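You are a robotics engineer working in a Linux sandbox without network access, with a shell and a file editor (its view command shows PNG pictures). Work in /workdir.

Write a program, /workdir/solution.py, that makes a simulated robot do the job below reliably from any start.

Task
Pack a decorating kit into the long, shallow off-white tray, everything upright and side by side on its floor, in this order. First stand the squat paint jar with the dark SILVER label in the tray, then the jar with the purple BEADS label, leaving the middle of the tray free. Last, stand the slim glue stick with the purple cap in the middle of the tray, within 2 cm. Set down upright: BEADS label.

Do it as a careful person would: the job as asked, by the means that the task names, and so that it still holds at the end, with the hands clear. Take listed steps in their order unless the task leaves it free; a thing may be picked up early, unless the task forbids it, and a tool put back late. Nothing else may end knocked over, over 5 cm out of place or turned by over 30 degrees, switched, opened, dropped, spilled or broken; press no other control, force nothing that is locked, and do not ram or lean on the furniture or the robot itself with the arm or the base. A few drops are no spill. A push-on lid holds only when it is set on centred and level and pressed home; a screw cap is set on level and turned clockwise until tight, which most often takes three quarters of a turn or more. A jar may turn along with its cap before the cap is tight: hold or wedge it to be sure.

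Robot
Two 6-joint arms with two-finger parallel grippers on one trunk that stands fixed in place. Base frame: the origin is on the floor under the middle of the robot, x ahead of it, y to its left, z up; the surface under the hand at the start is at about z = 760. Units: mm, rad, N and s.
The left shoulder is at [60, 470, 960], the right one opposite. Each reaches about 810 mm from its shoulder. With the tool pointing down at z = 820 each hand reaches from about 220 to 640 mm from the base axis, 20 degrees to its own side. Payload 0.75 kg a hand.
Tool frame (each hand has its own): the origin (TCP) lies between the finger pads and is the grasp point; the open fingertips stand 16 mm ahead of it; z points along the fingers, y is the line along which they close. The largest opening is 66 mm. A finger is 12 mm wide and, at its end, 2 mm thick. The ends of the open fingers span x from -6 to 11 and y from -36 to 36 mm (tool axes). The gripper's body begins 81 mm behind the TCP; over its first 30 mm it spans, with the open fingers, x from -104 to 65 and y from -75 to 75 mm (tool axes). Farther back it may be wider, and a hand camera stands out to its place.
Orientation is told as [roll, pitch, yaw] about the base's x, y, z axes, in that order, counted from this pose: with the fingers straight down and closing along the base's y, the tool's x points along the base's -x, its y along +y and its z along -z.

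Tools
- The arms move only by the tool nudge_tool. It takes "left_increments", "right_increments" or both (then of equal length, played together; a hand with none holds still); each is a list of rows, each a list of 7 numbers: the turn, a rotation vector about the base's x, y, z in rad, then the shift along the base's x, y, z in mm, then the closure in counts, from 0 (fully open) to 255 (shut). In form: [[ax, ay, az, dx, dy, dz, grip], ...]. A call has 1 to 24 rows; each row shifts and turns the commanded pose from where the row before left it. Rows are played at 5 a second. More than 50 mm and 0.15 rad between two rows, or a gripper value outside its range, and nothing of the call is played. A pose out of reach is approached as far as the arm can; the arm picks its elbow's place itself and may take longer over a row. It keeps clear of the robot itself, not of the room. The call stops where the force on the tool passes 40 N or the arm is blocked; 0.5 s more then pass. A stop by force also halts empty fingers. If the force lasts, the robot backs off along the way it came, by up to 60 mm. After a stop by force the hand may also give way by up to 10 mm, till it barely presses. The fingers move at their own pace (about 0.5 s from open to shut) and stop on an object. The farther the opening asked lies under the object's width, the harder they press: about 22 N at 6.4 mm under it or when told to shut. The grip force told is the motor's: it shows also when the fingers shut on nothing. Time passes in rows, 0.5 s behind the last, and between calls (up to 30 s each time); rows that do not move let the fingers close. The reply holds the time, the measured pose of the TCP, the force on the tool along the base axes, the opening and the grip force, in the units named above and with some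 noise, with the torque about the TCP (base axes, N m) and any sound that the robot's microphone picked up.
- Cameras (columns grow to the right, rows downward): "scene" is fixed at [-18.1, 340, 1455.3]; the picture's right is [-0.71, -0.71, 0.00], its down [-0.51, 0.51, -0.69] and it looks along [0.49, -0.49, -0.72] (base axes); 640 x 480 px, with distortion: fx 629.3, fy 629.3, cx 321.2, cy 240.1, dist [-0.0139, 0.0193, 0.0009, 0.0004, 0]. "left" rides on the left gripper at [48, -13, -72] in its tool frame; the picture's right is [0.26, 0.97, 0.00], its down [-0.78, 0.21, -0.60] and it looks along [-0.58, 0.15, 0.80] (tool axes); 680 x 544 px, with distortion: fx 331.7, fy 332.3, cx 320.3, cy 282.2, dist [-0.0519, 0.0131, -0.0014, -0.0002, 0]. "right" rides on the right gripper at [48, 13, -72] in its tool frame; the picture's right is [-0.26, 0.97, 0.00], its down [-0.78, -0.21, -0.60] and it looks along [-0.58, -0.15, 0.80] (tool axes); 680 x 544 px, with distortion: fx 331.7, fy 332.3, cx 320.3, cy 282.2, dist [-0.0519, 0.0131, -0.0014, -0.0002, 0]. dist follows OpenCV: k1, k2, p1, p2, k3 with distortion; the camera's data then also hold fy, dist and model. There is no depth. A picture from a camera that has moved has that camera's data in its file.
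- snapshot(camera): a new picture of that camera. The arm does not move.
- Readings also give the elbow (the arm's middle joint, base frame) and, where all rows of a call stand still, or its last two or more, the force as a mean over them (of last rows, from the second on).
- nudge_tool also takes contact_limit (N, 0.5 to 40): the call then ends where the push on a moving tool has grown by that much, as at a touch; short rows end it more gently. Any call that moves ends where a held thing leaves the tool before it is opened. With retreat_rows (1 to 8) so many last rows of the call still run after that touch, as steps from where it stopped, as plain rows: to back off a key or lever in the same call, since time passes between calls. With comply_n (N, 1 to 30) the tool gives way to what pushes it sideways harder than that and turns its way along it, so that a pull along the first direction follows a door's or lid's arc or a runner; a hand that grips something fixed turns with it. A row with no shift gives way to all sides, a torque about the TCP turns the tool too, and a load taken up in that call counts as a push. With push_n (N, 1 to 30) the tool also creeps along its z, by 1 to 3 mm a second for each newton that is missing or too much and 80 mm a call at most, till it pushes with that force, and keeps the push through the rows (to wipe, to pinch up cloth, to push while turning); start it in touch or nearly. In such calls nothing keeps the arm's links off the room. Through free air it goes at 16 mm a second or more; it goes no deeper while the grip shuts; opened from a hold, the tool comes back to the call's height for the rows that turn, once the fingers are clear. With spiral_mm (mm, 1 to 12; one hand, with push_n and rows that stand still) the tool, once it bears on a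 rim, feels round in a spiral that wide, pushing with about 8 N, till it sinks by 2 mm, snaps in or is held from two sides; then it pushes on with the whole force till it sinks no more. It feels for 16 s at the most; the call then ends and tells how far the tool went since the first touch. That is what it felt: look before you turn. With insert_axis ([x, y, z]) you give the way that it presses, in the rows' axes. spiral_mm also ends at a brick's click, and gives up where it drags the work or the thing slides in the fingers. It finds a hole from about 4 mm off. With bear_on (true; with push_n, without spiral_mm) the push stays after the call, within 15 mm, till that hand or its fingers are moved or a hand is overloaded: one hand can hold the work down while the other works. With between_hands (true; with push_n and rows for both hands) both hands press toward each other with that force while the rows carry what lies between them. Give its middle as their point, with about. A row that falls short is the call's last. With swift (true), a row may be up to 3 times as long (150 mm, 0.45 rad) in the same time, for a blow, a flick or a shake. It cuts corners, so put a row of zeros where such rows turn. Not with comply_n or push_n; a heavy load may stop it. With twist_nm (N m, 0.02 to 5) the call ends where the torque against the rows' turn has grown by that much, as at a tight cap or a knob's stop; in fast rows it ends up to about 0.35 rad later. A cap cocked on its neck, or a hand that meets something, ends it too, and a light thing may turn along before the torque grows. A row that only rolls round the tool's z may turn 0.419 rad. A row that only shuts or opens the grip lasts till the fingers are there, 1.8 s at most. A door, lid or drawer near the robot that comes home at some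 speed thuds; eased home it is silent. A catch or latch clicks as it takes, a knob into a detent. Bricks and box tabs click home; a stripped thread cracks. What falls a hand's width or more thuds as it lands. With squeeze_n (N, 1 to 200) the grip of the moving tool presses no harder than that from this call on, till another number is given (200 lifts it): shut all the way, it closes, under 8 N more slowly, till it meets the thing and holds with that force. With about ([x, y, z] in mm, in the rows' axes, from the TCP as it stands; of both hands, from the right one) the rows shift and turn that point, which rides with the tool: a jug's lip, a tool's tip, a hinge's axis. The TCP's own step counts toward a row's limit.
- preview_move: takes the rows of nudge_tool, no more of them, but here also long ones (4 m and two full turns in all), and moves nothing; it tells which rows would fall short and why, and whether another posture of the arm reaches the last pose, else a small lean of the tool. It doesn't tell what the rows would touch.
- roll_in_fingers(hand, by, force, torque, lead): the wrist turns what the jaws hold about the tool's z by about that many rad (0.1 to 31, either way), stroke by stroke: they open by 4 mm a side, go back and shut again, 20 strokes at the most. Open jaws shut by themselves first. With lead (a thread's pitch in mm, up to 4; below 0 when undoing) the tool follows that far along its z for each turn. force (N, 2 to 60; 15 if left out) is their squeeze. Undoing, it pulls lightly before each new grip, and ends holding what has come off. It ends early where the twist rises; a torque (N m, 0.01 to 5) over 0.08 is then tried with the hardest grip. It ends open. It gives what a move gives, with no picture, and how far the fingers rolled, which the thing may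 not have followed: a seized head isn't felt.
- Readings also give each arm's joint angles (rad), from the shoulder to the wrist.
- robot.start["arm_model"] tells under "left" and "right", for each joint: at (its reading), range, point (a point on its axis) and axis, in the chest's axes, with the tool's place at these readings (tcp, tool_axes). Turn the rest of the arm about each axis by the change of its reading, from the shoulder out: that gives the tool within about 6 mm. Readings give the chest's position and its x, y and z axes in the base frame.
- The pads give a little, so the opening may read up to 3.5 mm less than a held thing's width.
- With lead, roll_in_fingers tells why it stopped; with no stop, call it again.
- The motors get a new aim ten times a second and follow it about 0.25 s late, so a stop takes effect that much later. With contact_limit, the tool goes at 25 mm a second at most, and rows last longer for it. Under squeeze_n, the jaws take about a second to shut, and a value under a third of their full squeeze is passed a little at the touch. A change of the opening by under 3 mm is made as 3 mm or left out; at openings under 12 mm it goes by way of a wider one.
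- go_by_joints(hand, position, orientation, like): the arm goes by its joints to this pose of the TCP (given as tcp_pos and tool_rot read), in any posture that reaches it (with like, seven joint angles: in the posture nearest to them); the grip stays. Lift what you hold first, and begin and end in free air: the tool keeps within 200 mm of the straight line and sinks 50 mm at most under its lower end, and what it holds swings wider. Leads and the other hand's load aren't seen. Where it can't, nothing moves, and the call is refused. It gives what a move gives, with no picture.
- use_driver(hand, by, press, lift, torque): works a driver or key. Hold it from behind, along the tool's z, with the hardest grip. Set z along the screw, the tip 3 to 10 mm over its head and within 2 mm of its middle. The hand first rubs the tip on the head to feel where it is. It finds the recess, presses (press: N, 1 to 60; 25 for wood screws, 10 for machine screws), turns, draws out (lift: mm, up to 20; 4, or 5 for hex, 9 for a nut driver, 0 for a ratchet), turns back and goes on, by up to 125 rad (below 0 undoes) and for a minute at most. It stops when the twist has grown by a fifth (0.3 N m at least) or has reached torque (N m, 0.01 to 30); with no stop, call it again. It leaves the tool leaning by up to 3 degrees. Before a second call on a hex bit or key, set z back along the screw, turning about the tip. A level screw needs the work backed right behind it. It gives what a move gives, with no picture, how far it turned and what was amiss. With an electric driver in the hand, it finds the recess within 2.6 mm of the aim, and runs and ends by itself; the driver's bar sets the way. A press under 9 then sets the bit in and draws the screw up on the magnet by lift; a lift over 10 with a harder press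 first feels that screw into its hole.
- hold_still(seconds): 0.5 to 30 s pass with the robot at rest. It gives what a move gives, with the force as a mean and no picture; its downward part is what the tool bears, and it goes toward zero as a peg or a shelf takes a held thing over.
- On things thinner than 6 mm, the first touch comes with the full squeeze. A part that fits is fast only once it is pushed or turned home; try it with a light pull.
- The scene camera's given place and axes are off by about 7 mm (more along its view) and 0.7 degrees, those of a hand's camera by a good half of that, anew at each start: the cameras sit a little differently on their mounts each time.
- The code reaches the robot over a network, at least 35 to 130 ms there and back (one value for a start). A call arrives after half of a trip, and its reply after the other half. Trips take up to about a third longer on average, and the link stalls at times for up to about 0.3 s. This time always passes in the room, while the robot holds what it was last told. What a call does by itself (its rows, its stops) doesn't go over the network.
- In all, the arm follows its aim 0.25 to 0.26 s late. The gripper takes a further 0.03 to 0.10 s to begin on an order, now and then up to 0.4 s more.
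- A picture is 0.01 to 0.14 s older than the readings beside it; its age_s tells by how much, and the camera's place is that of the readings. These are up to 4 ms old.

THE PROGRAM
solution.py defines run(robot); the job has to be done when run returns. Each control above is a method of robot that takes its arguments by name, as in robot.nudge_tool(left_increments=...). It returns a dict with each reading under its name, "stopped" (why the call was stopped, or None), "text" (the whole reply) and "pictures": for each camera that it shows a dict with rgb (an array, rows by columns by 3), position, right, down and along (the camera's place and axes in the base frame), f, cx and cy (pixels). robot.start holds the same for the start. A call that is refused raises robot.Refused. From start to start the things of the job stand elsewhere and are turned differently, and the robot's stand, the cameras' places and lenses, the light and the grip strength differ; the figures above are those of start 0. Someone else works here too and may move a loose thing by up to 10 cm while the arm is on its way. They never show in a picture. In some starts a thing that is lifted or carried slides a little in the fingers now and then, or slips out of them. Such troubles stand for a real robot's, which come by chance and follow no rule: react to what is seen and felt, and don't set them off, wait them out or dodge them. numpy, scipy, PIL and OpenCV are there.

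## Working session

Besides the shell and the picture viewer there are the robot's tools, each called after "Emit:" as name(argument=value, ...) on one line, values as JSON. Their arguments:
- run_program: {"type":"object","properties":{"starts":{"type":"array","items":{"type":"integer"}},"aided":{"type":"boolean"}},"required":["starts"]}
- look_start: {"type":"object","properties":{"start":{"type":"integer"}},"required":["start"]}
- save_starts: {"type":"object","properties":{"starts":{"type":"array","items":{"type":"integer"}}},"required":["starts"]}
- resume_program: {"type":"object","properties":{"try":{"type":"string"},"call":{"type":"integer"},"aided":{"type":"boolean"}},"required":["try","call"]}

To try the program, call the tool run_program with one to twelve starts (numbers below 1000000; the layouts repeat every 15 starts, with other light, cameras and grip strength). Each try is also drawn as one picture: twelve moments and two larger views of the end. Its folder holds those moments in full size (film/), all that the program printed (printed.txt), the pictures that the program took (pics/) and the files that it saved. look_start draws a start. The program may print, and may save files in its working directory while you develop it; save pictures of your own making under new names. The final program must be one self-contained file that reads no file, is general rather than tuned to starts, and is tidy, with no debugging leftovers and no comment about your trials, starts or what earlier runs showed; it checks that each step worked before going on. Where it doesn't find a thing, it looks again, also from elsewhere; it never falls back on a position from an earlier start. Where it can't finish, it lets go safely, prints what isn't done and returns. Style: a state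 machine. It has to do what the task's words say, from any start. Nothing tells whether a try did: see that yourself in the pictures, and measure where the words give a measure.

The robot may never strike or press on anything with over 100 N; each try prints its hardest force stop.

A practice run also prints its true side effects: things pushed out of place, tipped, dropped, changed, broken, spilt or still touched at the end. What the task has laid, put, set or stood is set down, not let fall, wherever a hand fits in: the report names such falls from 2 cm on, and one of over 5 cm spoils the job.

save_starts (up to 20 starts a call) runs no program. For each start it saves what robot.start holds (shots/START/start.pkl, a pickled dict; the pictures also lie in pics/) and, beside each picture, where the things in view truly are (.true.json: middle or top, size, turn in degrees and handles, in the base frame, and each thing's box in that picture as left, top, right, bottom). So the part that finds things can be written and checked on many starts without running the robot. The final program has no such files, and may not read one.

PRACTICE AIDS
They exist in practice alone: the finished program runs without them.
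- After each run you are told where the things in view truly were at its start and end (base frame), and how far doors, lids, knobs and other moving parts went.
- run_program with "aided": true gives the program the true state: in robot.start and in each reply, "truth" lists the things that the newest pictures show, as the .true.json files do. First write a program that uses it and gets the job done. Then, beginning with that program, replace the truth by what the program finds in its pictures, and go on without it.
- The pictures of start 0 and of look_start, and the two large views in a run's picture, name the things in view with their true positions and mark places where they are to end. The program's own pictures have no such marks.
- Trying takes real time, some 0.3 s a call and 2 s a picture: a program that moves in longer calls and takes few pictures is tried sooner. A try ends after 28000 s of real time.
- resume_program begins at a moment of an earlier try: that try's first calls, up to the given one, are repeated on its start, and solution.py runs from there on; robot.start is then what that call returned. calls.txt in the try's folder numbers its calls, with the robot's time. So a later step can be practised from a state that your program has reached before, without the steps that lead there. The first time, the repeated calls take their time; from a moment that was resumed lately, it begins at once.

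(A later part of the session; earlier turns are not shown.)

```bash
cd /workdir && cat build.sh && wc -l src/*.py dev/*.py && cat src/1_geometry.py src/2_vision.py
```

```text
#!/bin/bash
cd /workdir; cat src/*.py > solution.py; [ "$1" = final ] || cat dev/hook.py >> solution.py
python3 -m py_compile solution.py
  178 src/1_geometry.py
  158 src/2_vision.py
  142 src/3_arm.py
  154 src/4_belief.py
  159 src/5_eyes.py
  127 src/6_plan.py
  171 src/7_job.py
   43 dev/ba.py
   23 dev/ba2.py
   34 dev/base.py
   26 dev/exp2.py
   18 dev/exp3.py
   53 dev/fing.py
   58 dev/fit0.py
   17 dev/fr.py
   18 dev/fr2.py
   81 dev/hook.py
   18 dev/kin0.py
    9 dev/mont.py
   18 dev/t_scan.py
   17 dev/t_survey.py
   63 dev/vis0.py
 1585 total
"""Pack the SILVER jar, the BEADS jar and the glue stick into the tray.

The outlines of the things and of the fingers are fitted in the pictures. A Kalman filter keeps
where the things are and how far the arms and cameras lie from their readings. A state machine
picks up and sets down one thing after the other, and looks again before and after each step.
Units are mm and rad.
"""
import copy
from dataclasses import dataclass
from itertools import product

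import cv2
import numpy as np
from scipy.spatial.transform import Rotation

HANDS = ("left", "right")
ORDER = ("silver", "beads", "glue")
TITLES = {"silver": "the SILVER jar", "beads": "the BEADS jar", "glue": "the glue stick", "tray": "the tray"}

TABLE_Z = 760.0
FLOOR_Z = TABLE_Z + 3.0
RIM_Z = TABLE_Z + 12.0
TRAY_HALF = np.array([85.0, 35.0])
UP = np.array([0.0, 0.0, 1.0])
TOOL_DOWN = np.diag([-1.0, 1.0, -1.0])
PINCH = np.array([2.0, 0.0, 7.0])  # where the fingers hold a thing, in the tool frame
FULL_GAP = 66.0


# ---------------------------------------------------------------- geometry

def skew(v):
    return np.array([[0.0, -v[2], v[1]], [v[2], 0.0, -v[0]], [-v[1], v[0], 0.0]])


def turn(vector):
    """The rotation matrix of a rotation vector."""
    return cv2.Rodrigues(np.asarray(vector, float))[0]


def turn_vector(matrix):
    return Rotation.from_matrix(matrix).as_rotvec()


def heading(yaw):
    return np.array([np.cos(yaw), np.sin(yaw), 0.0])


def bearing(vector):
    return np.arctan2(vector[1], vector[0])


def flat_length(vector):
    return np.hypot(vector[..., 0], vector[..., 1])


def tool_axes(yaw, lean):
    """Fingers that close level and lean from straight down toward the heading yaw."""
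    return turn(yaw * UP) @ turn([0.0, -lean, 0.0]) @ TOOL_DOWN


@dataclass
class Pose:
    R: np.ndarray
    p: np.ndarray

    def __matmul__(self, other):
        return Pose(self.R @ other.R, self.R @ other.p + self.p)

    def inverse(self):
        return Pose(self.R.T, -self.R.T @ self.p)

    def apply(self, points):
        return points @ self.R.T + self.p

    def shifted(self, shift):
        return Pose(self.R, self.p + shift)

    def toward(self, other, share):
        return Pose(turn(share * turn_vector(other.R @ self.R.T)) @ self.R, self.p + share * (other.p - self.p))

    def steps_to(self, other, shift, angle):
        """Poses on the straight way to another, no farther apart than shift and angle."""
        count = max(np.linalg.norm(other.p - self.p) / shift, np.linalg.norm(turn_vector(other.R @ self.R.T)) / angle)
        count = max(1, int(np.ceil(count)))
        return [self.toward(other, (k + 1) / count) for k in range(count)]


def ring(radius, z, count=72):
    angles = np.arange(count) * 2 * np.pi / count
    return np.column_stack([radius * np.cos(angles), radius * np.sin(angles), np.full(count, z)])


def rounded_rectangle(half_length, half_width, radius, z):
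    points = []
    for quarter, (sx, sy) in enumerate([(1, 1), (-1, 1), (-1, -1), (1, -1)]):
        for angle in np.linspace(0, np.pi / 2, 7) + quarter * np.pi / 2:
            points.append([sx * (half_length - radius) + radius * np.cos(angle),
                           sy * (half_width - radius) + radius * np.sin(angle), z])
    return np.array(points)


def box(xs, ys, zs):
    return np.array(list(product(xs, ys, zs)), float)


# ---------------------------------------------------------------- shapes

@dataclass
class Feature:
    """A convex part whose outline shows in one colour channel; edges among its blind points do not."""
    channel: str
    points: np.ndarray
    blind: np.ndarray


@dataclass
class Shape:
    """A thing, with its origin in the middle of its foot."""
    features: list
    body: np.ndarray
    radius: float
    height: float
    grip_z: float = 0.0
    grip_width: float = 0.0
    seat: float = 0.0  # how far from the middle of the tray it is to stand


def cap_feature(channel, radius, low, high, chamfer, low_edge_shows):
    points = np.vstack([ring(radius, low), ring(radius, high - chamfer), ring(radius - chamfer, high)])
    return Feature(channel, points, (points[:, 2] == low) & (not low_edge_shows))


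def jar_shape(radius, lid_radius, height, seat):
    lid = cap_feature("dark", lid_radius, height - 13.0, height, 0.8, False)
    body = np.vstack([ring(radius - 3, 0.0, 24), ring(radius, 4.0, 24), ring(radius, height - 22, 24),
                      ring(lid_radius, height, 24)])
    return Shape([lid], body, radius, height, height - 6.5, 2 * lid_radius, seat)


def stick_shape():
    cap = cap_feature("purple", 12.1, 59.3, 96.6, 2.0, True)
    return Shape([cap], np.vstack([ring(12.4, 0.0, 16), ring(12.4, 96.6, 16)]), 12.4, 96.6, 85.0, 24.2)


def tray_shape():
    points = np.vstack([rounded_rectangle(85.3, 35.4, 9.2, 10.8), rounded_rectangle(80.5, 31.1, 7.2, 1.9)])
    return Shape([Feature("warm", points, np.zeros(len(points), bool))], points, 92.0, 12.0)


SHAPES = {"silver": jar_shape(32.0, 29.7, 63.2, 48.0), "beads": jar_shape(28.0, 25.8, 81.0, 51.0),
          "glue": stick_shape(), "tray": tray_shape()}

FINGER_END = np.vstack([box([-1.36, 8.59], [0.08, 1.89], [16.0]), box([-14.85, 14.0], [3.75], [-22.0]),
                        box([-13.0, 16.24], [18.23], [-22.0])])
FINGER_ROOT = np.vstack([FINGER_END[4:], box([-28.0, 22.0], [2.0, 45.0], [-52.0])])


def on_finger(points, side, gap):
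    """Points given from a finger's inner face, in the tool frame."""
    return (points + [0.0, gap / 2, 0.0]) * [1.0, side, 1.0]


def finger_feature(side, gap):
    return Feature("dark", on_finger(FINGER_END, side, gap), FINGER_END[:, 2] < 0)


def hand_skin(gap):
    """Points all over the fingers, the hand's camera and the front of the gripper, in the tool frame."""
    finger = np.vstack([np.linspace(FINGER_END[:4], FINGER_END[[4, 5, 6, 7]], 6).reshape(-1, 3),
                        box(np.linspace(-20, 20, 4), [4.0, 18.0, 32.0], [-36.0]),
                        box(np.linspace(-25, 22, 4), [4.0, 18.0, 32.0, 45.0], [-52.0, -66.0])])
    camera = box([34.0, 50.0, 66.0], np.linspace(-30, 30, 5), [-64.0])
    gripper = box(np.linspace(-104, 65, 12), np.linspace(-75, 75, 11), [-81.0])
    flanks = box([-104.0, 65.0], np.linspace(-75, 75, 11), [-96.0, -111.0])
    return np.vstack([on_finger(finger, -1, gap), on_finger(finger, 1, gap), camera, gripper, flanks])


# ---------------------------------------------------------------- pictures

@dataclass
class Outline:
    """Samples of a feature's outline: points on the feature, their pixels and outward normals."""
    points: np.ndarray
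    pixels: np.ndarray
    normals: np.ndarray

    def __getitem__(self, keep):
        return Outline(self.points[keep], self.pixels[keep], self.normals[keep])

    def __len__(self):
        return len(self.points)


class View:
    """A picture with its lens, and channels in which a clear outline is a step of about 1."""

    def __init__(self, camera, picture):
        self.camera = camera
        axes = np.column_stack([picture["right"], picture["down"], picture["along"]])
        self.given = Pose(Rotation.from_matrix(axes).as_matrix(), np.array(picture["position"], float))
        self.focal = np.array([picture["f"], picture.get("fy", picture["f"])])
        self.centre = np.array([picture["cx"], picture["cy"]])
        self.distortion = np.array(picture.get("dist", np.zeros(5)), float)
        rgb = np.asarray(picture["rgb"], np.float32)
        sharp = cv2.GaussianBlur(rgb, (0, 0), 0.7)
        logs = np.log(cv2.GaussianBlur(rgb, (0, 0), 1.0) + 8.0)
        white = np.percentile(sharp.mean(axis=2), 75)
        self.light = (sharp.mean(axis=2) / white).astype(np.float32)
        purple = (sharp[..., 0] + sharp[..., 2]) / 2 - sharp[..., 1]
        self.channels = {"dark": -2.0 * self.light,
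                         "warm": 13.0 * (logs[..., 0] - logs[..., 2]),
                         "purple": (8.0 * purple / white).astype(np.float32)}

    def project(self, points):
        """Pixels of points in the camera's frame."""
        depth = np.maximum(points[..., 2], 1.0)
        x, y = points[..., 0] / depth, points[..., 1] / depth
        r2 = np.minimum(x * x + y * y, 4.0)
        k1, k2, p1, p2, k3 = self.distortion
        radial = 1 + r2 * (k1 + r2 * (k2 + r2 * k3))
        bent = [x * radial + 2 * p1 * x * y + p2 * (r2 + 2 * x * x), y * radial + p1 * (r2 + 2 * y * y) + 2 * p2 * x * y]
        return np.stack(bent, axis=-1) * self.focal + self.centre

    def contains(self, pixels, margin=0.0):
        height, width = self.light.shape
        return np.all((pixels >= margin) & (pixels <= [width - 1 - margin, height - 1 - margin]), axis=-1)

    @staticmethod
    def sample(image, pixels):
        """The image's values at the pixels, NaN outside it."""
        flat = pixels.reshape(-1, 2).astype(np.float32)
        grid = np.vstack([flat, np.zeros((1024 - len(flat) % 1024, 2), np.float32)]).reshape(-1, 1024, 2)
        values = cv2.remap(image, grid, None, cv2.INTER_LINEAR, borderMode=cv2.BORDER_CONSTANT, borderValue=np.nan)
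        return values.ravel()[:len(flat)].reshape(pixels.shape[:-1])

    def outline(self, feature, pose, most=200):
        """The outline of a feature whose pose in the camera's frame is given."""
        seen = pose.apply(feature.points)
        if seen[:, 2].min() < 10.0:
            return Outline(np.zeros((0, 3)), np.zeros((0, 2)), np.zeros((0, 2)))
        plane = seen[:, :2] / seen[:, 2:]
        first = cv2.convexHull(plane.astype(np.float32), returnPoints=False).ravel()
        second = np.roll(first, -1)
        shows = ~(feature.blind[first] & feature.blind[second])
        first, second = first[shows], second[shows]
        lengths = np.linalg.norm(plane[second] - plane[first], axis=1) * self.focal[0]
        marks = np.concatenate([[0.0], np.cumsum(lengths)])
        count = int(np.clip(marks[-1] / 4, 24, most)) if len(first) else 0
        along = (np.arange(count) + 0.5) * marks[-1] / max(count, 1)
        edge = np.searchsorted(marks, along) - 1
        a, b, share = first[edge], second[edge], (along - marks[edge]) / lengths[edge]
        share = share * seen[a, 2] / (share * seen[a, 2] + (1 - share) * seen[b, 2])
        span = feature.points[b] - feature.points[a]
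        points = feature.points[a] + share[:, None] * span
        pixels = self.project(pose.apply(points))
        tangents = self.project(pose.apply(points + 1e-3 * span)) - pixels
        normals = tangents[:, ::-1] * [1.0, -1.0] / np.linalg.norm(tangents, axis=1)[:, None]
        return Outline(points, pixels, normals)

    def open_mask(self, solids):
        """1 where none of the convex solids (points in the camera's frame) covers the picture."""
        mask = np.ones(self.light.shape, np.float32)
        for points in solids:
            points = points[points[:, 2] > 8.0]
            if len(points) > 2:
                plane = (points[:, :2] / points[:, 2:]).astype(np.float32)
                hull = points[cv2.convexHull(plane, returnPoints=False).ravel()]
                rim = np.linspace(hull, np.roll(hull, -1, axis=0), 8, endpoint=False, axis=1).reshape(-1, 3)
                cv2.fillPoly(mask, [np.clip(self.project(rim), -5000, 5000).round().astype(np.int32)], 0.0)
        return cv2.erode(mask, np.ones((7, 7), np.uint8))

    def contrast(self, channel, inner, outer):
        """The step of a channel between pixels inside and outside an outline; 0 where it is of the wrong kind."""
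        image = self.channels[channel]
        step = self.sample(image, inner) - self.sample(image, outer)
        inside, outside = self.sample(self.light, inner), self.sample(self.light, outer)
        if channel == "dark":
            fits = (inside < 0.62 * outside) & (inside < 0.65)
        elif channel == "warm":
            fits = (inside > 0.4) & (outside > 0.35) & (step < 2.6)
        else:
            fits = inside > 0.12
        return np.nan_to_num(step) * fits

    def edges(self, channel, outline, reach):
        """How far along its normal each sample has its edge, and whether that edge is clear."""
        offsets = np.arange(-reach - 3.0, reach + 3.01, 0.5)
        normals = outline.normals
        rays = outline.pixels[:, None] + offsets[None, :, None] * normals[:, None]
        sideways = (normals[:, ::-1] * [1.0, -1.0])[:, None]
        profile = np.mean([self.sample(self.channels[channel], rays + s * sideways) for s in (-1.5, 0.0, 1.5)], axis=0)
        fall, offsets = np.nan_to_num(profile[:, :-4] - profile[:, 4:]), offsets[2:-2]
        best = np.argmax(fall * np.exp(-0.5 * (offsets / (reach + 1.0)) ** 2), axis=1)
        peak = np.clip(best, 2, len(offsets) - 3)
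        before, at, after = (fall[np.arange(len(peak)), peak + k] for k in (-2, 0, 2))
        found = offsets[peak] + np.clip(0.5 * (before - after) / np.minimum(before - 2 * at + after, -1e-6), -1, 1)
        pixels = outline.pixels + found[:, None] * normals
        return found, (best == peak) & (self.contrast(channel, pixels - 3 * normals, pixels + 3 * normals) > 0.4)

    def scan(self, feature, camera, pose, reach, yaws, mask):
        """Slide and turn a feature over the table; gives the best (score, pose) pairs, the best first."""
        distance = np.linalg.norm(pose.p - camera.p)
        tile = min(0.25 * distance, 2 * reach)
        side = np.arange(-np.ceil(reach / tile - 0.5), np.ceil(reach / tile - 0.5) + 1) * tile
        to_camera, hits = camera.inverse(), []
        for dx, dy in product(side, side):
            middle = pose.p + [dx, dy, 0.0]
            seen = to_camera.apply(middle + pose.R @ feature.points.mean(axis=0))
            if seen[2] < 20.0 or not self.contains(self.project(seen), -0.5 * self.focal[0]):
                continue
            pixel = np.linalg.norm(seen) / self.focal[0]
            step = max(2.0 * pixel, 0.024 * np.ptp(feature.points, axis=0).max(), tile / 40)
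            grid = np.arange(-tile / 2, tile / 2, step) + step / 2
            shifts = box(grid, grid, [0.0])
            for yaw in yaws:
                turned = Pose(turn(yaw * UP) @ pose.R, middle)
                outline = self.outline(feature, to_camera @ turned, 40)
                if not len(outline):
                    continue
                pixels = self.project(to_camera.apply(turned.apply(outline.points))[None] + (shifts @ camera.R)[:, None])
                across = max(2.5, step / pixel) * outline.normals
                usable = self.sample(mask, pixels) > 0.5
                steps = np.clip(self.contrast(feature.channel, pixels - across, pixels + across), -0.5, 1.0)
                scores = (steps * usable).sum(axis=1) / (0.75 * usable.sum(axis=1) + 0.25 * len(outline))
                for _ in range(3):
                    k = np.argmax(scores)
                    hits.append((scores[k], turned.shifted(shifts[k])))
                    scores[flat_length(shifts - shifts[k]) < 20.0] = -1.0
        best = []
        for score, hit in sorted(hits, key=lambda pair: -pair[0]):
            if score > 0.25 and len(best) < 6 and all(flat_length(hit.p - other.p) > 20.0 for _, other in best):
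                best.append((score, hit))
        return best
```

```bash
cd /workdir && cat src/3_arm.py src/4_belief.py
```

```text
# ---------------------------------------------------------------- arms

class MotionStopped(Exception):
    """A move ended early, on a force or because what the hand held has left it."""


class Arm:
    """One arm: its kinematics, and moves that lead each joint by what its friction holds back."""

    JOINTS = [0, 1, 3, 4, 5, 6]
    WAIST, SHOULDER, ELBOW, ROLL, WRIST = range(5)

    def __init__(self, robot, hand):
        self.robot, self.hand = robot, hand
        model, chest = robot.start["arm_model"][hand], np.array(robot.start["chest position"])
        self.points = np.array(model["point"])[self.JOINTS] + chest
        axes = np.array(model["axis"])[self.JOINTS]
        self.axes = axes / np.linalg.norm(axes, axis=1)[:, None]
        self.reference = np.array(model["at"])[self.JOINTS]
        self.limits = np.array(model["range"])[self.JOINTS]
        self.home = Pose(Rotation.from_matrix(np.array(model["tool_axes"]).T).as_matrix(), np.array(model["tcp"]) + chest)
        self.shoulder = self.points[self.SHOULDER]
        self.hand_length = np.linalg.norm(self.home.p - self.points[self.WRIST])
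        self.read(robot.start)
        self.command = Pose(TOOL_DOWN, self.home.p + [2.0, 0.0, 5.0])
        self.opening = FULL_GAP
        self.lead_up = np.array([2.0, 8.0, 4.0, 3.0, 4.0, 4.0]) * 1e-3
        self.lead_down = np.array([-2.0, -34.0, -12.0, -3.0, -6.0, -4.0]) * 1e-3

    def read(self, reply):
        self.q = np.array(reply[self.hand + "_joint angles"])[self.JOINTS]
        self.gap = reply[self.hand + "_finger_gap"]
        self.grip_force = reply[self.hand + "_grip_force"]
        axes = Rotation.from_euler("xyz", reply[self.hand + "_tool_rot"]).as_matrix() @ TOOL_DOWN
        self.reading = Pose(axes, np.array(reply[self.hand + "_tcp_pos"]))

    def chain(self, q):
        """The tool's pose at these joint angles, with a point on each joint's axis and that axis."""
        link, points, axes = Pose(np.eye(3), np.zeros(3)), [], []
        for point, axis, angle in zip(self.points, self.axes, q - self.reference):
            points.append(link.apply(point))
            axes.append(link.R @ axis)
            rotation = turn(axis * angle)
            link = link @ Pose(rotation, point - rotation @ point)
        return link @ self.home, np.array(points), np.array(axes)

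    def solve(self, goal, q):
        """The joint angles near q that bring the tool to a pose."""
        for _ in range(40):
            tool, points, axes = self.chain(q)
            error = np.concatenate([goal.p - tool.p, 200.0 * turn_vector(goal.R @ tool.R.T)])
            if np.abs(error).max() < 0.01:
                break
            jacobian = np.vstack([np.cross(axes, tool.p - points).T, 200.0 * axes.T])
            change = np.linalg.solve(jacobian.T @ jacobian + 4.0 * np.eye(6), jacobian.T @ error)
            q = q + change * min(1.0, 0.3 / np.abs(change).max())
        return q

    def posture(self, tool):
        """For a pose of the tool: the wrist's distance from the shoulder, and the wrist's three angles."""
        wrist = tool.p - self.hand_length * tool.R[:, 2] - self.shoulder
        stretch = np.linalg.norm(wrist)
        dip = np.arccos(min(stretch / 606.0, 1.0)) - np.arcsin(wrist[2] / stretch)
        forearm = turn(bearing(wrist) * UP) @ turn([0.0, dip, 0.0])
        local = forearm.T @ tool.R
        bend = np.arccos(np.clip(local[0, 2], -1.0, 1.0))
        return stretch, np.arctan2(local[1, 2], -local[2, 2]), bend, np.arctan2(local[0, 1], -local[0, 0])

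    def lead(self):
        """How far each joint's command lies from its reading."""
        return self.solve(self.command, self.q) - self.q

    def play(self, commands, rests=0, **options):
        """Send joint commands as rows, and then some rows that stand still."""
        poses = []
        for q in commands:
            poses += (poses[-1] if poses else self.command).steps_to(self.chain(q)[0], 45.0, 0.14)
        poses += [poses[-1] if poses else self.command] * rests
        grip = int(round(255 * (1 - self.opening / FULL_GAP)))
        for first in range(0, len(poses), 24):
            rows = []
            for pose in poses[first:first + 24]:
                rows.append([*turn_vector(pose.R @ self.command.R.T).tolist(), *(pose.p - self.command.p).tolist(), grip])
                self.command = pose
            reply = self.robot.nudge_tool(**{self.hand + "_increments": rows}, **options)
            self.read(reply)
            if reply["stopped"]:
                self.command = self.reading
                raise MotionStopped(reply["stopped"])

    def follow(self, path):
        """Bring the joints' readings along a path, and learn from where they end."""
        lead, last, travel, commands = self.lead(), self.q, np.zeros(6), []
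        for q in path:
            change = q - last
            wanted = np.where(change > 0, self.lead_up, self.lead_down)
            lead = lead + np.clip(wanted - lead, -8 * np.abs(change), 8 * np.abs(change))
            travel = np.where(change * travel > 0, travel + change, change)
            commands.append(q + lead)
            last = q
        self.play(commands, rests=1)
        self.learn(np.where(np.abs(travel) > 0.015, np.sign(travel), 0.0))

    def learn(self, directions):
        """Note the lead of the joints that have just moved in these directions."""
        surprise = self.lead() - np.where(directions > 0, self.lead_up, self.lead_down)
        surprise = np.clip(surprise, -0.03, 0.03) * (directions != 0)
        shared = np.array([0.6, 0.1, 0.5, 0.6, 0.6, 0.6])
        self.lead_up += surprise * np.where(directions > 0, 0.8, shared)
        self.lead_down += surprise * np.where(directions < 0, 0.8, shared)

    def resting_command(self):
        """A command in the middle of each joint's dead band, under which none of them creeps."""
        return self.q + (self.lead_up + self.lead_down) / 2

    def trim(self, changes):
        """Turn single joints by a little. All but the waist take a run-up, since they jump from rest."""
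        rest = self.resting_command()
        rest[self.SHOULDER] = (self.q + self.lead())[self.SHOULDER]
        back, goal, directions = rest.copy(), rest.copy(), np.zeros(6)
        for joint, change in changes.items():
            directions[joint] = np.sign(change)
            goal[joint] = self.q[joint] + change + (self.lead_up if change > 0 else self.lead_down)[joint]
            if joint != self.WAIST:
                back[joint] = goal[joint] - directions[joint] * max(0.04, abs(change))
        before = self.q
        self.play([back, back, (back + goal) / 2, goal], rests=1)
        directions[self.WAIST] *= abs(self.q - before)[self.WAIST] > 0.001
        self.learn(directions)

    def dip(self, angle):
        """Lower the hand by the shoulder alone, so that the other joints' friction plays no part."""
        start = self.resting_command()
        start[self.SHOULDER] = self.q[self.SHOULDER] + self.lead_up[self.SHOULDER]
        count = max(1, int(np.ceil(angle / 0.008)))
        self.play([start + np.eye(6)[self.SHOULDER] * angle * (k + 1) / count for k in range(count)], rests=1)

    def set_opening(self, opening, **options):
        self.opening = opening
        self.play([self.resting_command()], rests=3, **options)


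# ---------------------------------------------------------------- what is where

@dataclass
class Fit:
    """The filter's state after fitting outlines, and how well they agree with the picture."""
    x: np.ndarray
    P: np.ndarray
    inliers: float
    support: float  # share of the uncovered outline that has its edge in place
    surprise: float  # squared distance from the state before, in standard deviations


class Belief:
    """A Kalman filter over the errors of the joints and cameras and the poses of the things."""

    def __init__(self, arms, views):
        self.arms = arms
        names = ["scene", *HANDS, *(hand + " mount" for hand in HANDS), *SHAPES]
        self.slot = {name: slice(6 * k, 6 * k + 6) for k, name in enumerate(names)}
        self.x = np.zeros(6 * len(names))
        self.P = np.zeros((len(self.x), len(self.x)))
        self.loosen("scene", [6.0] * 3 + [0.009] * 3)
        for hand in HANDS:
            self.loosen(hand, [0.015, 0.02, 0.02, 0.035, 0.035, 0.04])
            self.loosen(hand + " mount", [4.5, 3.0, 4.5] + [0.005] * 3)
        self.scene = views["scene"].given
        self.mounts = {hand: arms[hand].chain(arms[hand].q)[0].inverse() @ views[hand].given for hand in HANDS}
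        self.last_q = {hand: arms[hand].q for hand in HANDS}
        self.base = {}
        self.holder = {}

    def loosen(self, name, deviations):
        self.P[self.slot[name], self.slot[name]] += np.diag(np.square(deviations))

    def put(self, name, pose, deviations, holder=None):
        """Start a thing afresh at a pose in the base frame, or in the tool frame of the hand that holds it."""
        slot = self.slot[name]
        self.x[slot], self.P[slot, :], self.P[:, slot] = 0.0, 0.0, 0.0
        self.base[name], self.holder[name] = pose, holder
        self.loosen(name, deviations)

    def forget(self, name):
        self.base.pop(name, None)
        self.holder.pop(name, None)

    def knows(self, name):
        return name in self.base

    def drift(self, hand):
        """Play and sag change as the arm moves."""
        moved = np.abs(self.arms[hand].q - self.last_q[hand])
        self.last_q[hand] = self.arms[hand].q
        play = np.array([1.2, 0.5, 0.7, 1.5, 1.0, 1.0]) * 1e-3 * np.minimum(1.0, 0.3 + moved / 0.01)
        self.loosen(hand, np.hypot(play, 0.003 * np.sqrt(moved.max())))

    # Each of the following gives a pose, and the twist that a change of the state gives it.

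    def tool_twists(self, hand, x):
        arm = self.arms[hand]
        tool, points, axes = arm.chain(arm.q + x[self.slot[hand]])
        twists = np.zeros((6, len(x)))
        twists[:, self.slot[hand]] = np.vstack([np.cross(points, axes).T, axes.T])
        return tool, twists

    def part_twists(self, name, base, pivot, hand, x):
        parent, twists = self.tool_twists(hand, x) if hand else (Pose(np.eye(3), np.zeros(3)), np.zeros((6, len(x))))
        shift, rotation = x[self.slot[name]][:3], turn(x[self.slot[name]][3:])
        pivot = base.apply(pivot)
        pose = parent @ Pose(rotation @ base.R, rotation @ (base.p - pivot) + pivot + shift)
        lever = skew(parent.apply(pivot + shift)) @ parent.R
        twists[:, self.slot[name]] = np.block([[parent.R, lever], [np.zeros((3, 3)), parent.R]])
        return pose, twists

    def camera_twists(self, camera, x):
        if camera == "scene":
            return self.part_twists("scene", self.scene, np.zeros(3), None, x)
        return self.part_twists(camera + " mount", self.mounts[camera], np.zeros(3), camera, x)

    def body_twists(self, name, x):
        if name in HANDS:
            return self.tool_twists(name, x)
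        return self.part_twists(name, self.base[name], SHAPES[name].grip_z * UP, self.holder[name], x)

    def pose(self, name):
        """The pose of a thing, or of a hand's tool, in the base frame."""
        return self.body_twists(name, self.x)[0]

    def camera(self, camera):
        return self.camera_twists(camera, self.x)[0]

    def joint_error(self, hand):
        return self.x[self.slot[hand]]

    def spread(self, name, camera):
        """How uncertain a thing's place is as seen from a camera, in the worst direction."""
        pose, twists = self.body_twists(name, self.x)
        middle = pose.apply(SHAPES[name].grip_z * UP)
        moves = np.hstack([np.eye(3), -skew(middle)]) @ (twists - self.camera_twists(camera, self.x)[1])
        return np.sqrt(np.linalg.eigvalsh(moves @ self.P @ moves.T)[-1])

    def copy(self):
        other = copy.copy(self)
        other.x, other.P, other.base, other.holder = self.x.copy(), self.P.copy(), dict(self.base), dict(self.holder)
        return other

    def fit(self, view, name, features, mask, guess=None, reaches=(5, 3, 2, 2)):
        """Fit the features' outlines to a picture, beginning at a guessed pose. Changes nothing."""
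        x, gain, pull = self.x, np.eye(len(self.x)), np.zeros(len(self.x))
        inliers = uncovered = 0
        for reach in reaches:
            relative = self.camera_twists(view.camera, x)[0].inverse() @ (guess or self.body_twists(name, x)[0])
            guess, found, uncovered = None, [], 0
            for feature in features:
                outline = view.outline(feature, relative)
                outline = outline[view.contains(outline.pixels, 5.0) & (view.sample(mask, outline.pixels) > 0.5)]
                uncovered += len(outline)
                if len(outline):
                    offsets, clear = view.edges(feature.channel, outline, reach)
                    outline.pixels += offsets[:, None] * outline.normals
                    found.append((outline[clear], offsets[clear]))
            if sum(len(outline) for outline, _ in found) < 8:
                return Fit(self.x, self.P, 0, 0.0, 0.0)
            edges = Outline(*(np.vstack([getattr(outline, field) for outline, _ in found])
                              for field in ("points", "pixels", "normals")))
            misses = np.concatenate([offsets for _, offsets in found])
            for _ in range(3):
                weights = 1 / (1 + (misses / max(0.6, reach / 3)) ** 2)
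                errors, slopes = self.edge_errors(view, name, edges, x)
                # All edges may lie a little too far in or out together.
                weighted = slopes.T * weights - np.outer(slopes.T @ weights, weights) / (weights.sum() + 6.0)
                gain = np.linalg.inv(np.eye(len(x)) + weighted @ slopes @ self.P)
                pull = gain @ weighted @ (slopes @ (x - self.x) - errors)
                x = self.x + self.P @ pull
                misses = self.edge_errors(view, name, edges, x)[0]
            inliers = np.exp(-0.5 * (misses / 0.6) ** 2).sum()
        P = self.P @ gain
        return Fit(x, (P + P.T) / 2, inliers, inliers / uncovered, pull @ self.P @ pull)

    def edge_errors(self, view, name, edges, x):
        """How far each outline point lies outside its edge, in pixels, and how that changes with the state."""
        camera, camera_twists = self.camera_twists(view.camera, x)
        body, body_twists = self.body_twists(name, x)
        world = body.apply(edges.points)
        seen = camera.inverse().apply(world)
        pixels = view.project(seen)
        slope = np.column_stack([((view.project(seen + 0.01 * axis) - pixels) * edges.normals).sum(axis=1) / 0.01
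                                 for axis in np.eye(3)]) @ camera.R.T
        slopes = np.hstack([slope, np.cross(world, slope)]) @ (body_twists - camera_twists)
        return ((pixels - edges.pixels) * edges.normals).sum(axis=1), slopes

    def accept(self, fit):
        self.x, self.P = fit.x.copy(), fit.P.copy()
```

```bash
cd /workdir && cat src/5_eyes.py src/6_plan.py
```

```text
# ---------------------------------------------------------------- looking

SEEN, MOVED, HIDDEN, MISSING = "seen", "moved", "hidden", "missing"
TRAY_YAWS = np.radians(np.arange(0, 180, 6))


class Eyes:
    """Takes pictures and keeps the belief up to date with them."""

    def __init__(self, robot, arms):
        self.robot, self.arms = robot, arms
        self.first_views = {camera: View(camera, picture) for camera, picture in robot.start["pictures"].items()}
        self.belief = Belief(arms, self.first_views)

    def snap(self, camera):
        if camera in HANDS:
            self.belief.drift(camera)
        return View(camera, self.robot.snapshot(camera=camera)["pictures"][camera])

    def robot_solids(self, hand, tool, q, own_camera=False):
        gap = self.arms[hand].gap
        solids = [tool.apply(on_finger(part, side, gap)) for part in (FINGER_END, FINGER_ROOT) for side in (-1, 1)]
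        if own_camera:
            return solids
        solids.append(tool.apply(box([-45, 45], [-75, 75], [-60, -125])))
        solids.append(tool.apply(box([-104, 65], [-30, 30], [-75, -150])))
        joints = self.arms[hand].chain(q)[1][[Arm.SHOULDER, Arm.ELBOW, Arm.WRIST]]
        ends = [*joints, tool.apply(-120.0 * UP)]
        corners = box([-35, 35], [-35, 35], [-35, 35])
        return solids + [np.vstack([a + corners, b + corners]) for a, b in zip(ends, ends[1:])]

    def mask(self, view, skip):
        """The part of a picture that neither the robot nor the known things cover."""
        belief, solids = self.belief, []
        for hand in HANDS:
            q = self.arms[hand].q + belief.joint_error(hand)
            solids += self.robot_solids(hand, belief.pose(hand), q, hand == view.camera)
        for name in ORDER:
            if name not in skip and belief.knows(name):
                solids.append(belief.pose(name).apply(SHAPES[name].body))
        to_camera = belief.camera(view.camera).inverse()
        return view.open_mask([to_camera.apply(solid) for solid in solids])

    def calibrate_fingers(self, view):
        """Find how the hand's camera sits, from where its fingers appear."""
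        hand = view.camera
        features = [finger_feature(side, self.arms[hand].gap) for side in (-1, 1)]
        fit = self.belief.fit(view, hand, features, view.open_mask([]), reaches=(30, 20, 14, 10, 6, 4, 2, 2))
        if fit.support < 0.55 or fit.surprise > 30.0:
            return False
        self.belief.accept(fit)
        return True

    def candidates(self, view, name, around, reach, mask):
        """Places where a thing may stand, as (support, pose), the best first."""
        trial, found = self.belief.copy(), []
        features = SHAPES[name].features
        start = Pose(np.eye(3), np.array([around[0], around[1], TABLE_Z]))
        yaws = TRAY_YAWS if name == "tray" else [0.0]
        for score, hit in view.scan(features[0], trial.camera(view.camera), start, reach, yaws, mask):
            trial.x, trial.P = self.belief.x.copy(), self.belief.P.copy()
            trial.put(name, hit, self.wide_open(name))
            fit = trial.fit(view, name, features, mask, reaches=(8, 5, 3, 2, 2))
            trial.accept(fit)
            if fit.inliers > 11 and fit.surprise < 25.0:
                found.append((fit.support * min(1.0, score / 0.7), trial.pose(name)))
        return sorted(found, key=lambda pair: -pair[0])

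    @staticmethod
    def wide_open(name):
        return [40.0, 40.0, 0.0, 0.0, 0.0, 0.3 if name == "tray" else 0.0]

    def settle_at(self, view, name, pose, mask):
        """Believe a thing to be where a picture shows it, whatever was believed before."""
        self.belief.put(name, pose, self.wide_open(name))
        self.belief.accept(self.belief.fit(view, name, SHAPES[name].features, mask))

    def survey(self, view):
        """Look all over the table for the things whose place is not known."""
        middle, belief = np.array([450.0, 0.0]), self.belief
        for names in (("glue",), ("silver", "beads"), ("tray",)):
            names = [name for name in names if not belief.knows(name)]
            if not names:
                continue
            mask = self.mask(view, names)
            options = [[(support, name, pose) for support, pose in self.candidates(view, name, middle, 900.0, mask)
                        if support > 0.55 and self.plausible(view, name, pose)] + [(0.0, name, None)] for name in names]
            choices = [choice for choice in product(*options) if len(choice) == 1 or choice[0][2] is None
                       or choice[1][2] is None or flat_length(choice[0][2].p - choice[1][2].p) > 50.0]
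            for _, name, pose in max(choices, key=lambda choice: sum(option[0] for option in choice)):
                if pose is not None:
                    self.settle_at(view, name, pose, mask)

    def plausible(self, view, name, pose):
        """Within reach, and for a jar: a flat dark lid over a body that is lighter or printed."""
        if min(flat_length(pose.p - arm.shoulder) for arm in self.arms.values()) > 800.0 or pose.p[0] < 100.0:
            return False
        if name not in ("silver", "beads"):
            return True
        shape, camera = SHAPES[name], self.belief.camera(view.camera)
        facing = Pose(turn(bearing(camera.p - pose.p) * UP), pose.p)
        to_picture = camera.inverse() @ facing
        top = np.vstack([ring(radius, shape.height, 12) for radius in (6.0, 13.0, 20.0)])
        side = np.array([[*(shape.radius * heading(a)[:2]), z] for a in np.linspace(-1.0, 1.0, 15)
                         for z in np.linspace(6.0, shape.height - 24.0, 8)])
        lid, body = (np.nan_to_num(view.sample(view.light, view.project(to_picture.apply(part)))) for part in (top, side))
        return np.percentile(lid, 90) < 0.62 and np.ptp(np.percentile(lid, [10, 90])) < 0.12 \
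            and np.percentile(body, 85) > 0.3

    def track(self, view, name, search=False):
        """Fit a known thing where it is expected; with search, also where it may have been moved to."""
        belief, features = self.belief, SHAPES[name].features
        camera, pose, mask = belief.camera(view.camera), belief.pose(name), self.mask(view, [name])
        sight = camera.p - pose.apply(SHAPES[name].height * UP)
        slope = sight[2] / np.linalg.norm(sight)
        outline = view.outline(features[0], camera.inverse() @ pose)
        uncovered = view.contains(outline.pixels, 5.0) & (view.sample(mask, outline.pixels) > 0.5)
        if slope < (0.2 if name == "tray" else 0.0 if name == "glue" else 0.33) \
                or uncovered.sum() < max(12, (0.15 if search else 0.4) * len(outline)):
            return HIDDEN
        spread = belief.spread(name, view.camera)
        fits = [belief.fit(view, name, features, mask)]
        if fits[0].support < 0.7 or fits[0].surprise > 20.0:
            reach = np.clip(3.0 * spread / max(slope, 0.4), 10.0, 70.0)
            yaws = [-0.07, 0.0, 0.07] if name == "tray" else [0.0]
            fits += [belief.fit(view, name, features, mask, hit, (8, 5, 3, 2, 2))
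                     for _, hit in view.scan(features[0], camera, pose, reach, yaws, mask)[:2]]
        best = max(fits, key=lambda fit: fit.support * (fit.surprise < 25.0) * (fit.inliers > 9))
        if best.support > 0.5 and best.surprise < 25.0 and best.inliers > 9:
            belief.accept(best)
            return SEEN
        if search:
            for support, found in self.candidates(view, name, pose.p, 130.0, mask):
                if support > 0.6 and self.plausible(view, name, found):
                    self.settle_at(view, name, found, mask)
                    return MOVED
        return MISSING

    def track_held(self, view, name):
        """Fit the thing in the fingers, allowing for it to have slid."""
        belief, features, mask = self.belief, SHAPES[name].features, self.mask(view, [name])
        belief.loosen(name, [0.4, 0.1, 0.4, 0.002, 0.004, 0.002])
        fit = belief.fit(view, name, features, mask, reaches=(10, 5, 3, 2))
        if fit.support > 0.5 and fit.surprise < 20.0:
            belief.accept(fit)
            return SEEN
        return MISSING

    def look(self, camera, wanted=None):
        """Take a picture, fit all known things in it and tell how it went with the wanted one."""
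        view, belief = self.snap(camera), self.belief
        names = [name for name in SHAPES if belief.knows(name)]
        results = {name: self.track_held(view, name) for name in names if belief.holder[name] == camera}
        for name in sorted(names, key=lambda name: name != wanted):
            if not belief.holder[name]:
                results[name] = self.track(view, name, search=name == wanted)
        return results


# ---------------------------------------------------------------- planning

LEANS = np.radians([0, 8, 15, 20, 25, 30, 35, 40, 45, 50, 55, 60])
SWINGS = np.radians([0, -15, 15, -30, 30, -45, 45, -65, 65])
TRAVEL_Z = 930.0


@dataclass
class Leg:
    """One pick and set-down: the fingers keep their lean, and head as given at the two places."""
    cost: float
    hand: str
    lean: float
    pick_yaw: float
    place_yaw: float


def grip_pose(name, foot, yaw, lean):
    """The tool's pose when it holds an upright thing whose foot is at a place."""
    axes = tool_axes(yaw, lean)
    return Pose(axes, foot + SHAPES[name].grip_z * UP - axes @ PINCH)


def drawn_back(tool, distance):
    return tool.shifted(-distance * tool.R[:, 2])


def opening_for(name):
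    return min(FULL_GAP, SHAPES[name].grip_width + 22.0)


def clearance(points, obstacles):
    """The least distance of points from upright cylinders, given as (foot, radius, top)."""
    least = np.inf
    for foot, radius, top in obstacles:
        aside, above = flat_length(points - foot) - radius, points[:, 2] - top
        distance = np.where((aside > 0) & (above > 0), np.hypot(aside, above), np.maximum(aside, above))
        least = min(least, distance.min())
    return least


class Planner:
    """Chooses hands, leans, headings and ways that stay within reach and clear of the other things."""

    def __init__(self, arms, belief):
        self.arms, self.belief = arms, belief

    def obstacles(self, skip):
        found = []
        for name in ORDER:
            if name not in skip and self.belief.knows(name) and not self.belief.holder[name]:
                foot = self.belief.pose(name).p
                found.append((foot, SHAPES[name].radius, foot[2] + SHAPES[name].height))
        return found

    def strain(self, hand, tool):
        """How awkward a pose is for an arm; infinite where it is out of reach."""
        stretch, roll, bend, spin = self.arms[hand].posture(tool)
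        if not 215.0 < stretch < 592.0 or not 0.2 < bend < 2.05 or abs(roll) > 1.7:
            return np.inf
        return (max(0.0, stretch - 555.0) / 20) ** 2 + (max(0.0, 0.55 - bend) / 0.15) ** 2

    def best_heading(self, hand, name, foot, lean, obstacles):
        """(cost, yaw) of the best way to hold a thing at a place with this lean."""
        skin, best = hand_skin(opening_for(name)), (np.inf, 0.0)
        for swing in SWINGS:
            yaw = bearing(foot - self.arms[hand].shoulder) + swing
            tool = grip_pose(name, foot, yaw, lean)
            cost = 3.0 * abs(swing) + max(self.strain(hand, pose) for pose in (tool, drawn_back(tool, 60.0)))
            if cost < best[0]:
                room = min(clearance(pose.apply(skin), obstacles) for pose in (tool, drawn_back(tool, 30.0)))
                cost += (max(0.0, 20.0 - room) / 7) ** 2 if room > 1.0 else np.inf
                best = min(best, (cost, yaw))
        return best

    def leg(self, name, start, goal, obstacles):
        best = Leg(np.inf, "", 0.0, 0.0, 0.0)
        for hand, lean in product(HANDS, LEANS):
            cost = ((lean - 0.2) / 0.3) ** 2
            if cost < best.cost:
                place_cost, place_yaw = self.best_heading(hand, name, goal, lean, obstacles)
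                if cost + place_cost < best.cost:
                    pick_cost, pick_yaw = self.best_heading(hand, name, start, lean, obstacles)
                    if cost + place_cost + pick_cost < best.cost:
                        best = Leg(cost + place_cost + pick_cost, hand, lean, pick_yaw, place_yaw)
        return best

    def seat(self, name, end):
        """Where a thing is to stand in the tray; end is the side of the SILVER jar along the tray's x."""
        along = {"silver": end, "beads": -end, "glue": 0}[name] * SHAPES[name].seat
        return self.belief.pose("tray").apply(np.array([along, 0.0, FLOOR_Z - TABLE_Z]))

    def choose_end(self):
        """The end of the tray for the SILVER jar that makes the whole job easiest."""
        def total(end):
            feet, cost = {name: self.belief.pose(name).p for name in ORDER}, 0.0
            for name in ORDER:
                start, feet[name] = feet[name], self.seat(name, end)
                others = [(foot, SHAPES[other].radius, foot[2] + SHAPES[other].height)
                          for other, foot in feet.items() if other != name]
                cost += min(30.0, self.leg(name, start, feet[name], others).cost)
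            return cost
        return min((1, -1), key=total)

    def carry_way(self, hand, name, start, goal):
        """Poses that take a held thing from above one place to above another: low where there is room."""
        held = self.belief.pose(hand).inverse() @ self.belief.pose(name)
        body = np.vstack([ring(SHAPES[name].radius, z, 16) for z in np.linspace(0, SHAPES[name].height, 4)])
        skin, obstacles = np.vstack([hand_skin(self.arms[hand].gap), held.apply(body)]), self.obstacles([name])
        across = heading(bearing(goal.p - start.p) + np.pi / 2)
        ends = min(clearance(pose.apply(skin), obstacles) for pose in (start, goal))
        best = (np.inf, [])
        for rise, bulge in product((0.0, 30.0, 60.0, 90.0), (0.0, -40.0, 40.0, -80.0, 80.0, -120.0, 120.0)):
            cost = rise / 30 + abs(bulge) / 80
            if cost >= best[0]:
                continue
            top = min(start.p[2], goal.p[2]) + rise
            first, last = (pose.shifted(max(0.0, top - pose.p[2]) * UP) for pose in (start, goal))
            way = [first, first.toward(last, 0.5).shifted(bulge * across), last, goal]
            samples = [pose for a, b in zip([start] + way, way) for pose in a.steps_to(b, 15.0, 0.2)]
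            room = min(clearance(pose.apply(skin), obstacles) for pose in samples)
            cost += (max(0.0, min(22.0, ends) - room) / 4) ** 2 + min(50.0, max(self.strain(hand, pose) for pose in way))
            if cost < best[0]:
                best = (cost, way)
        return best[1]
```

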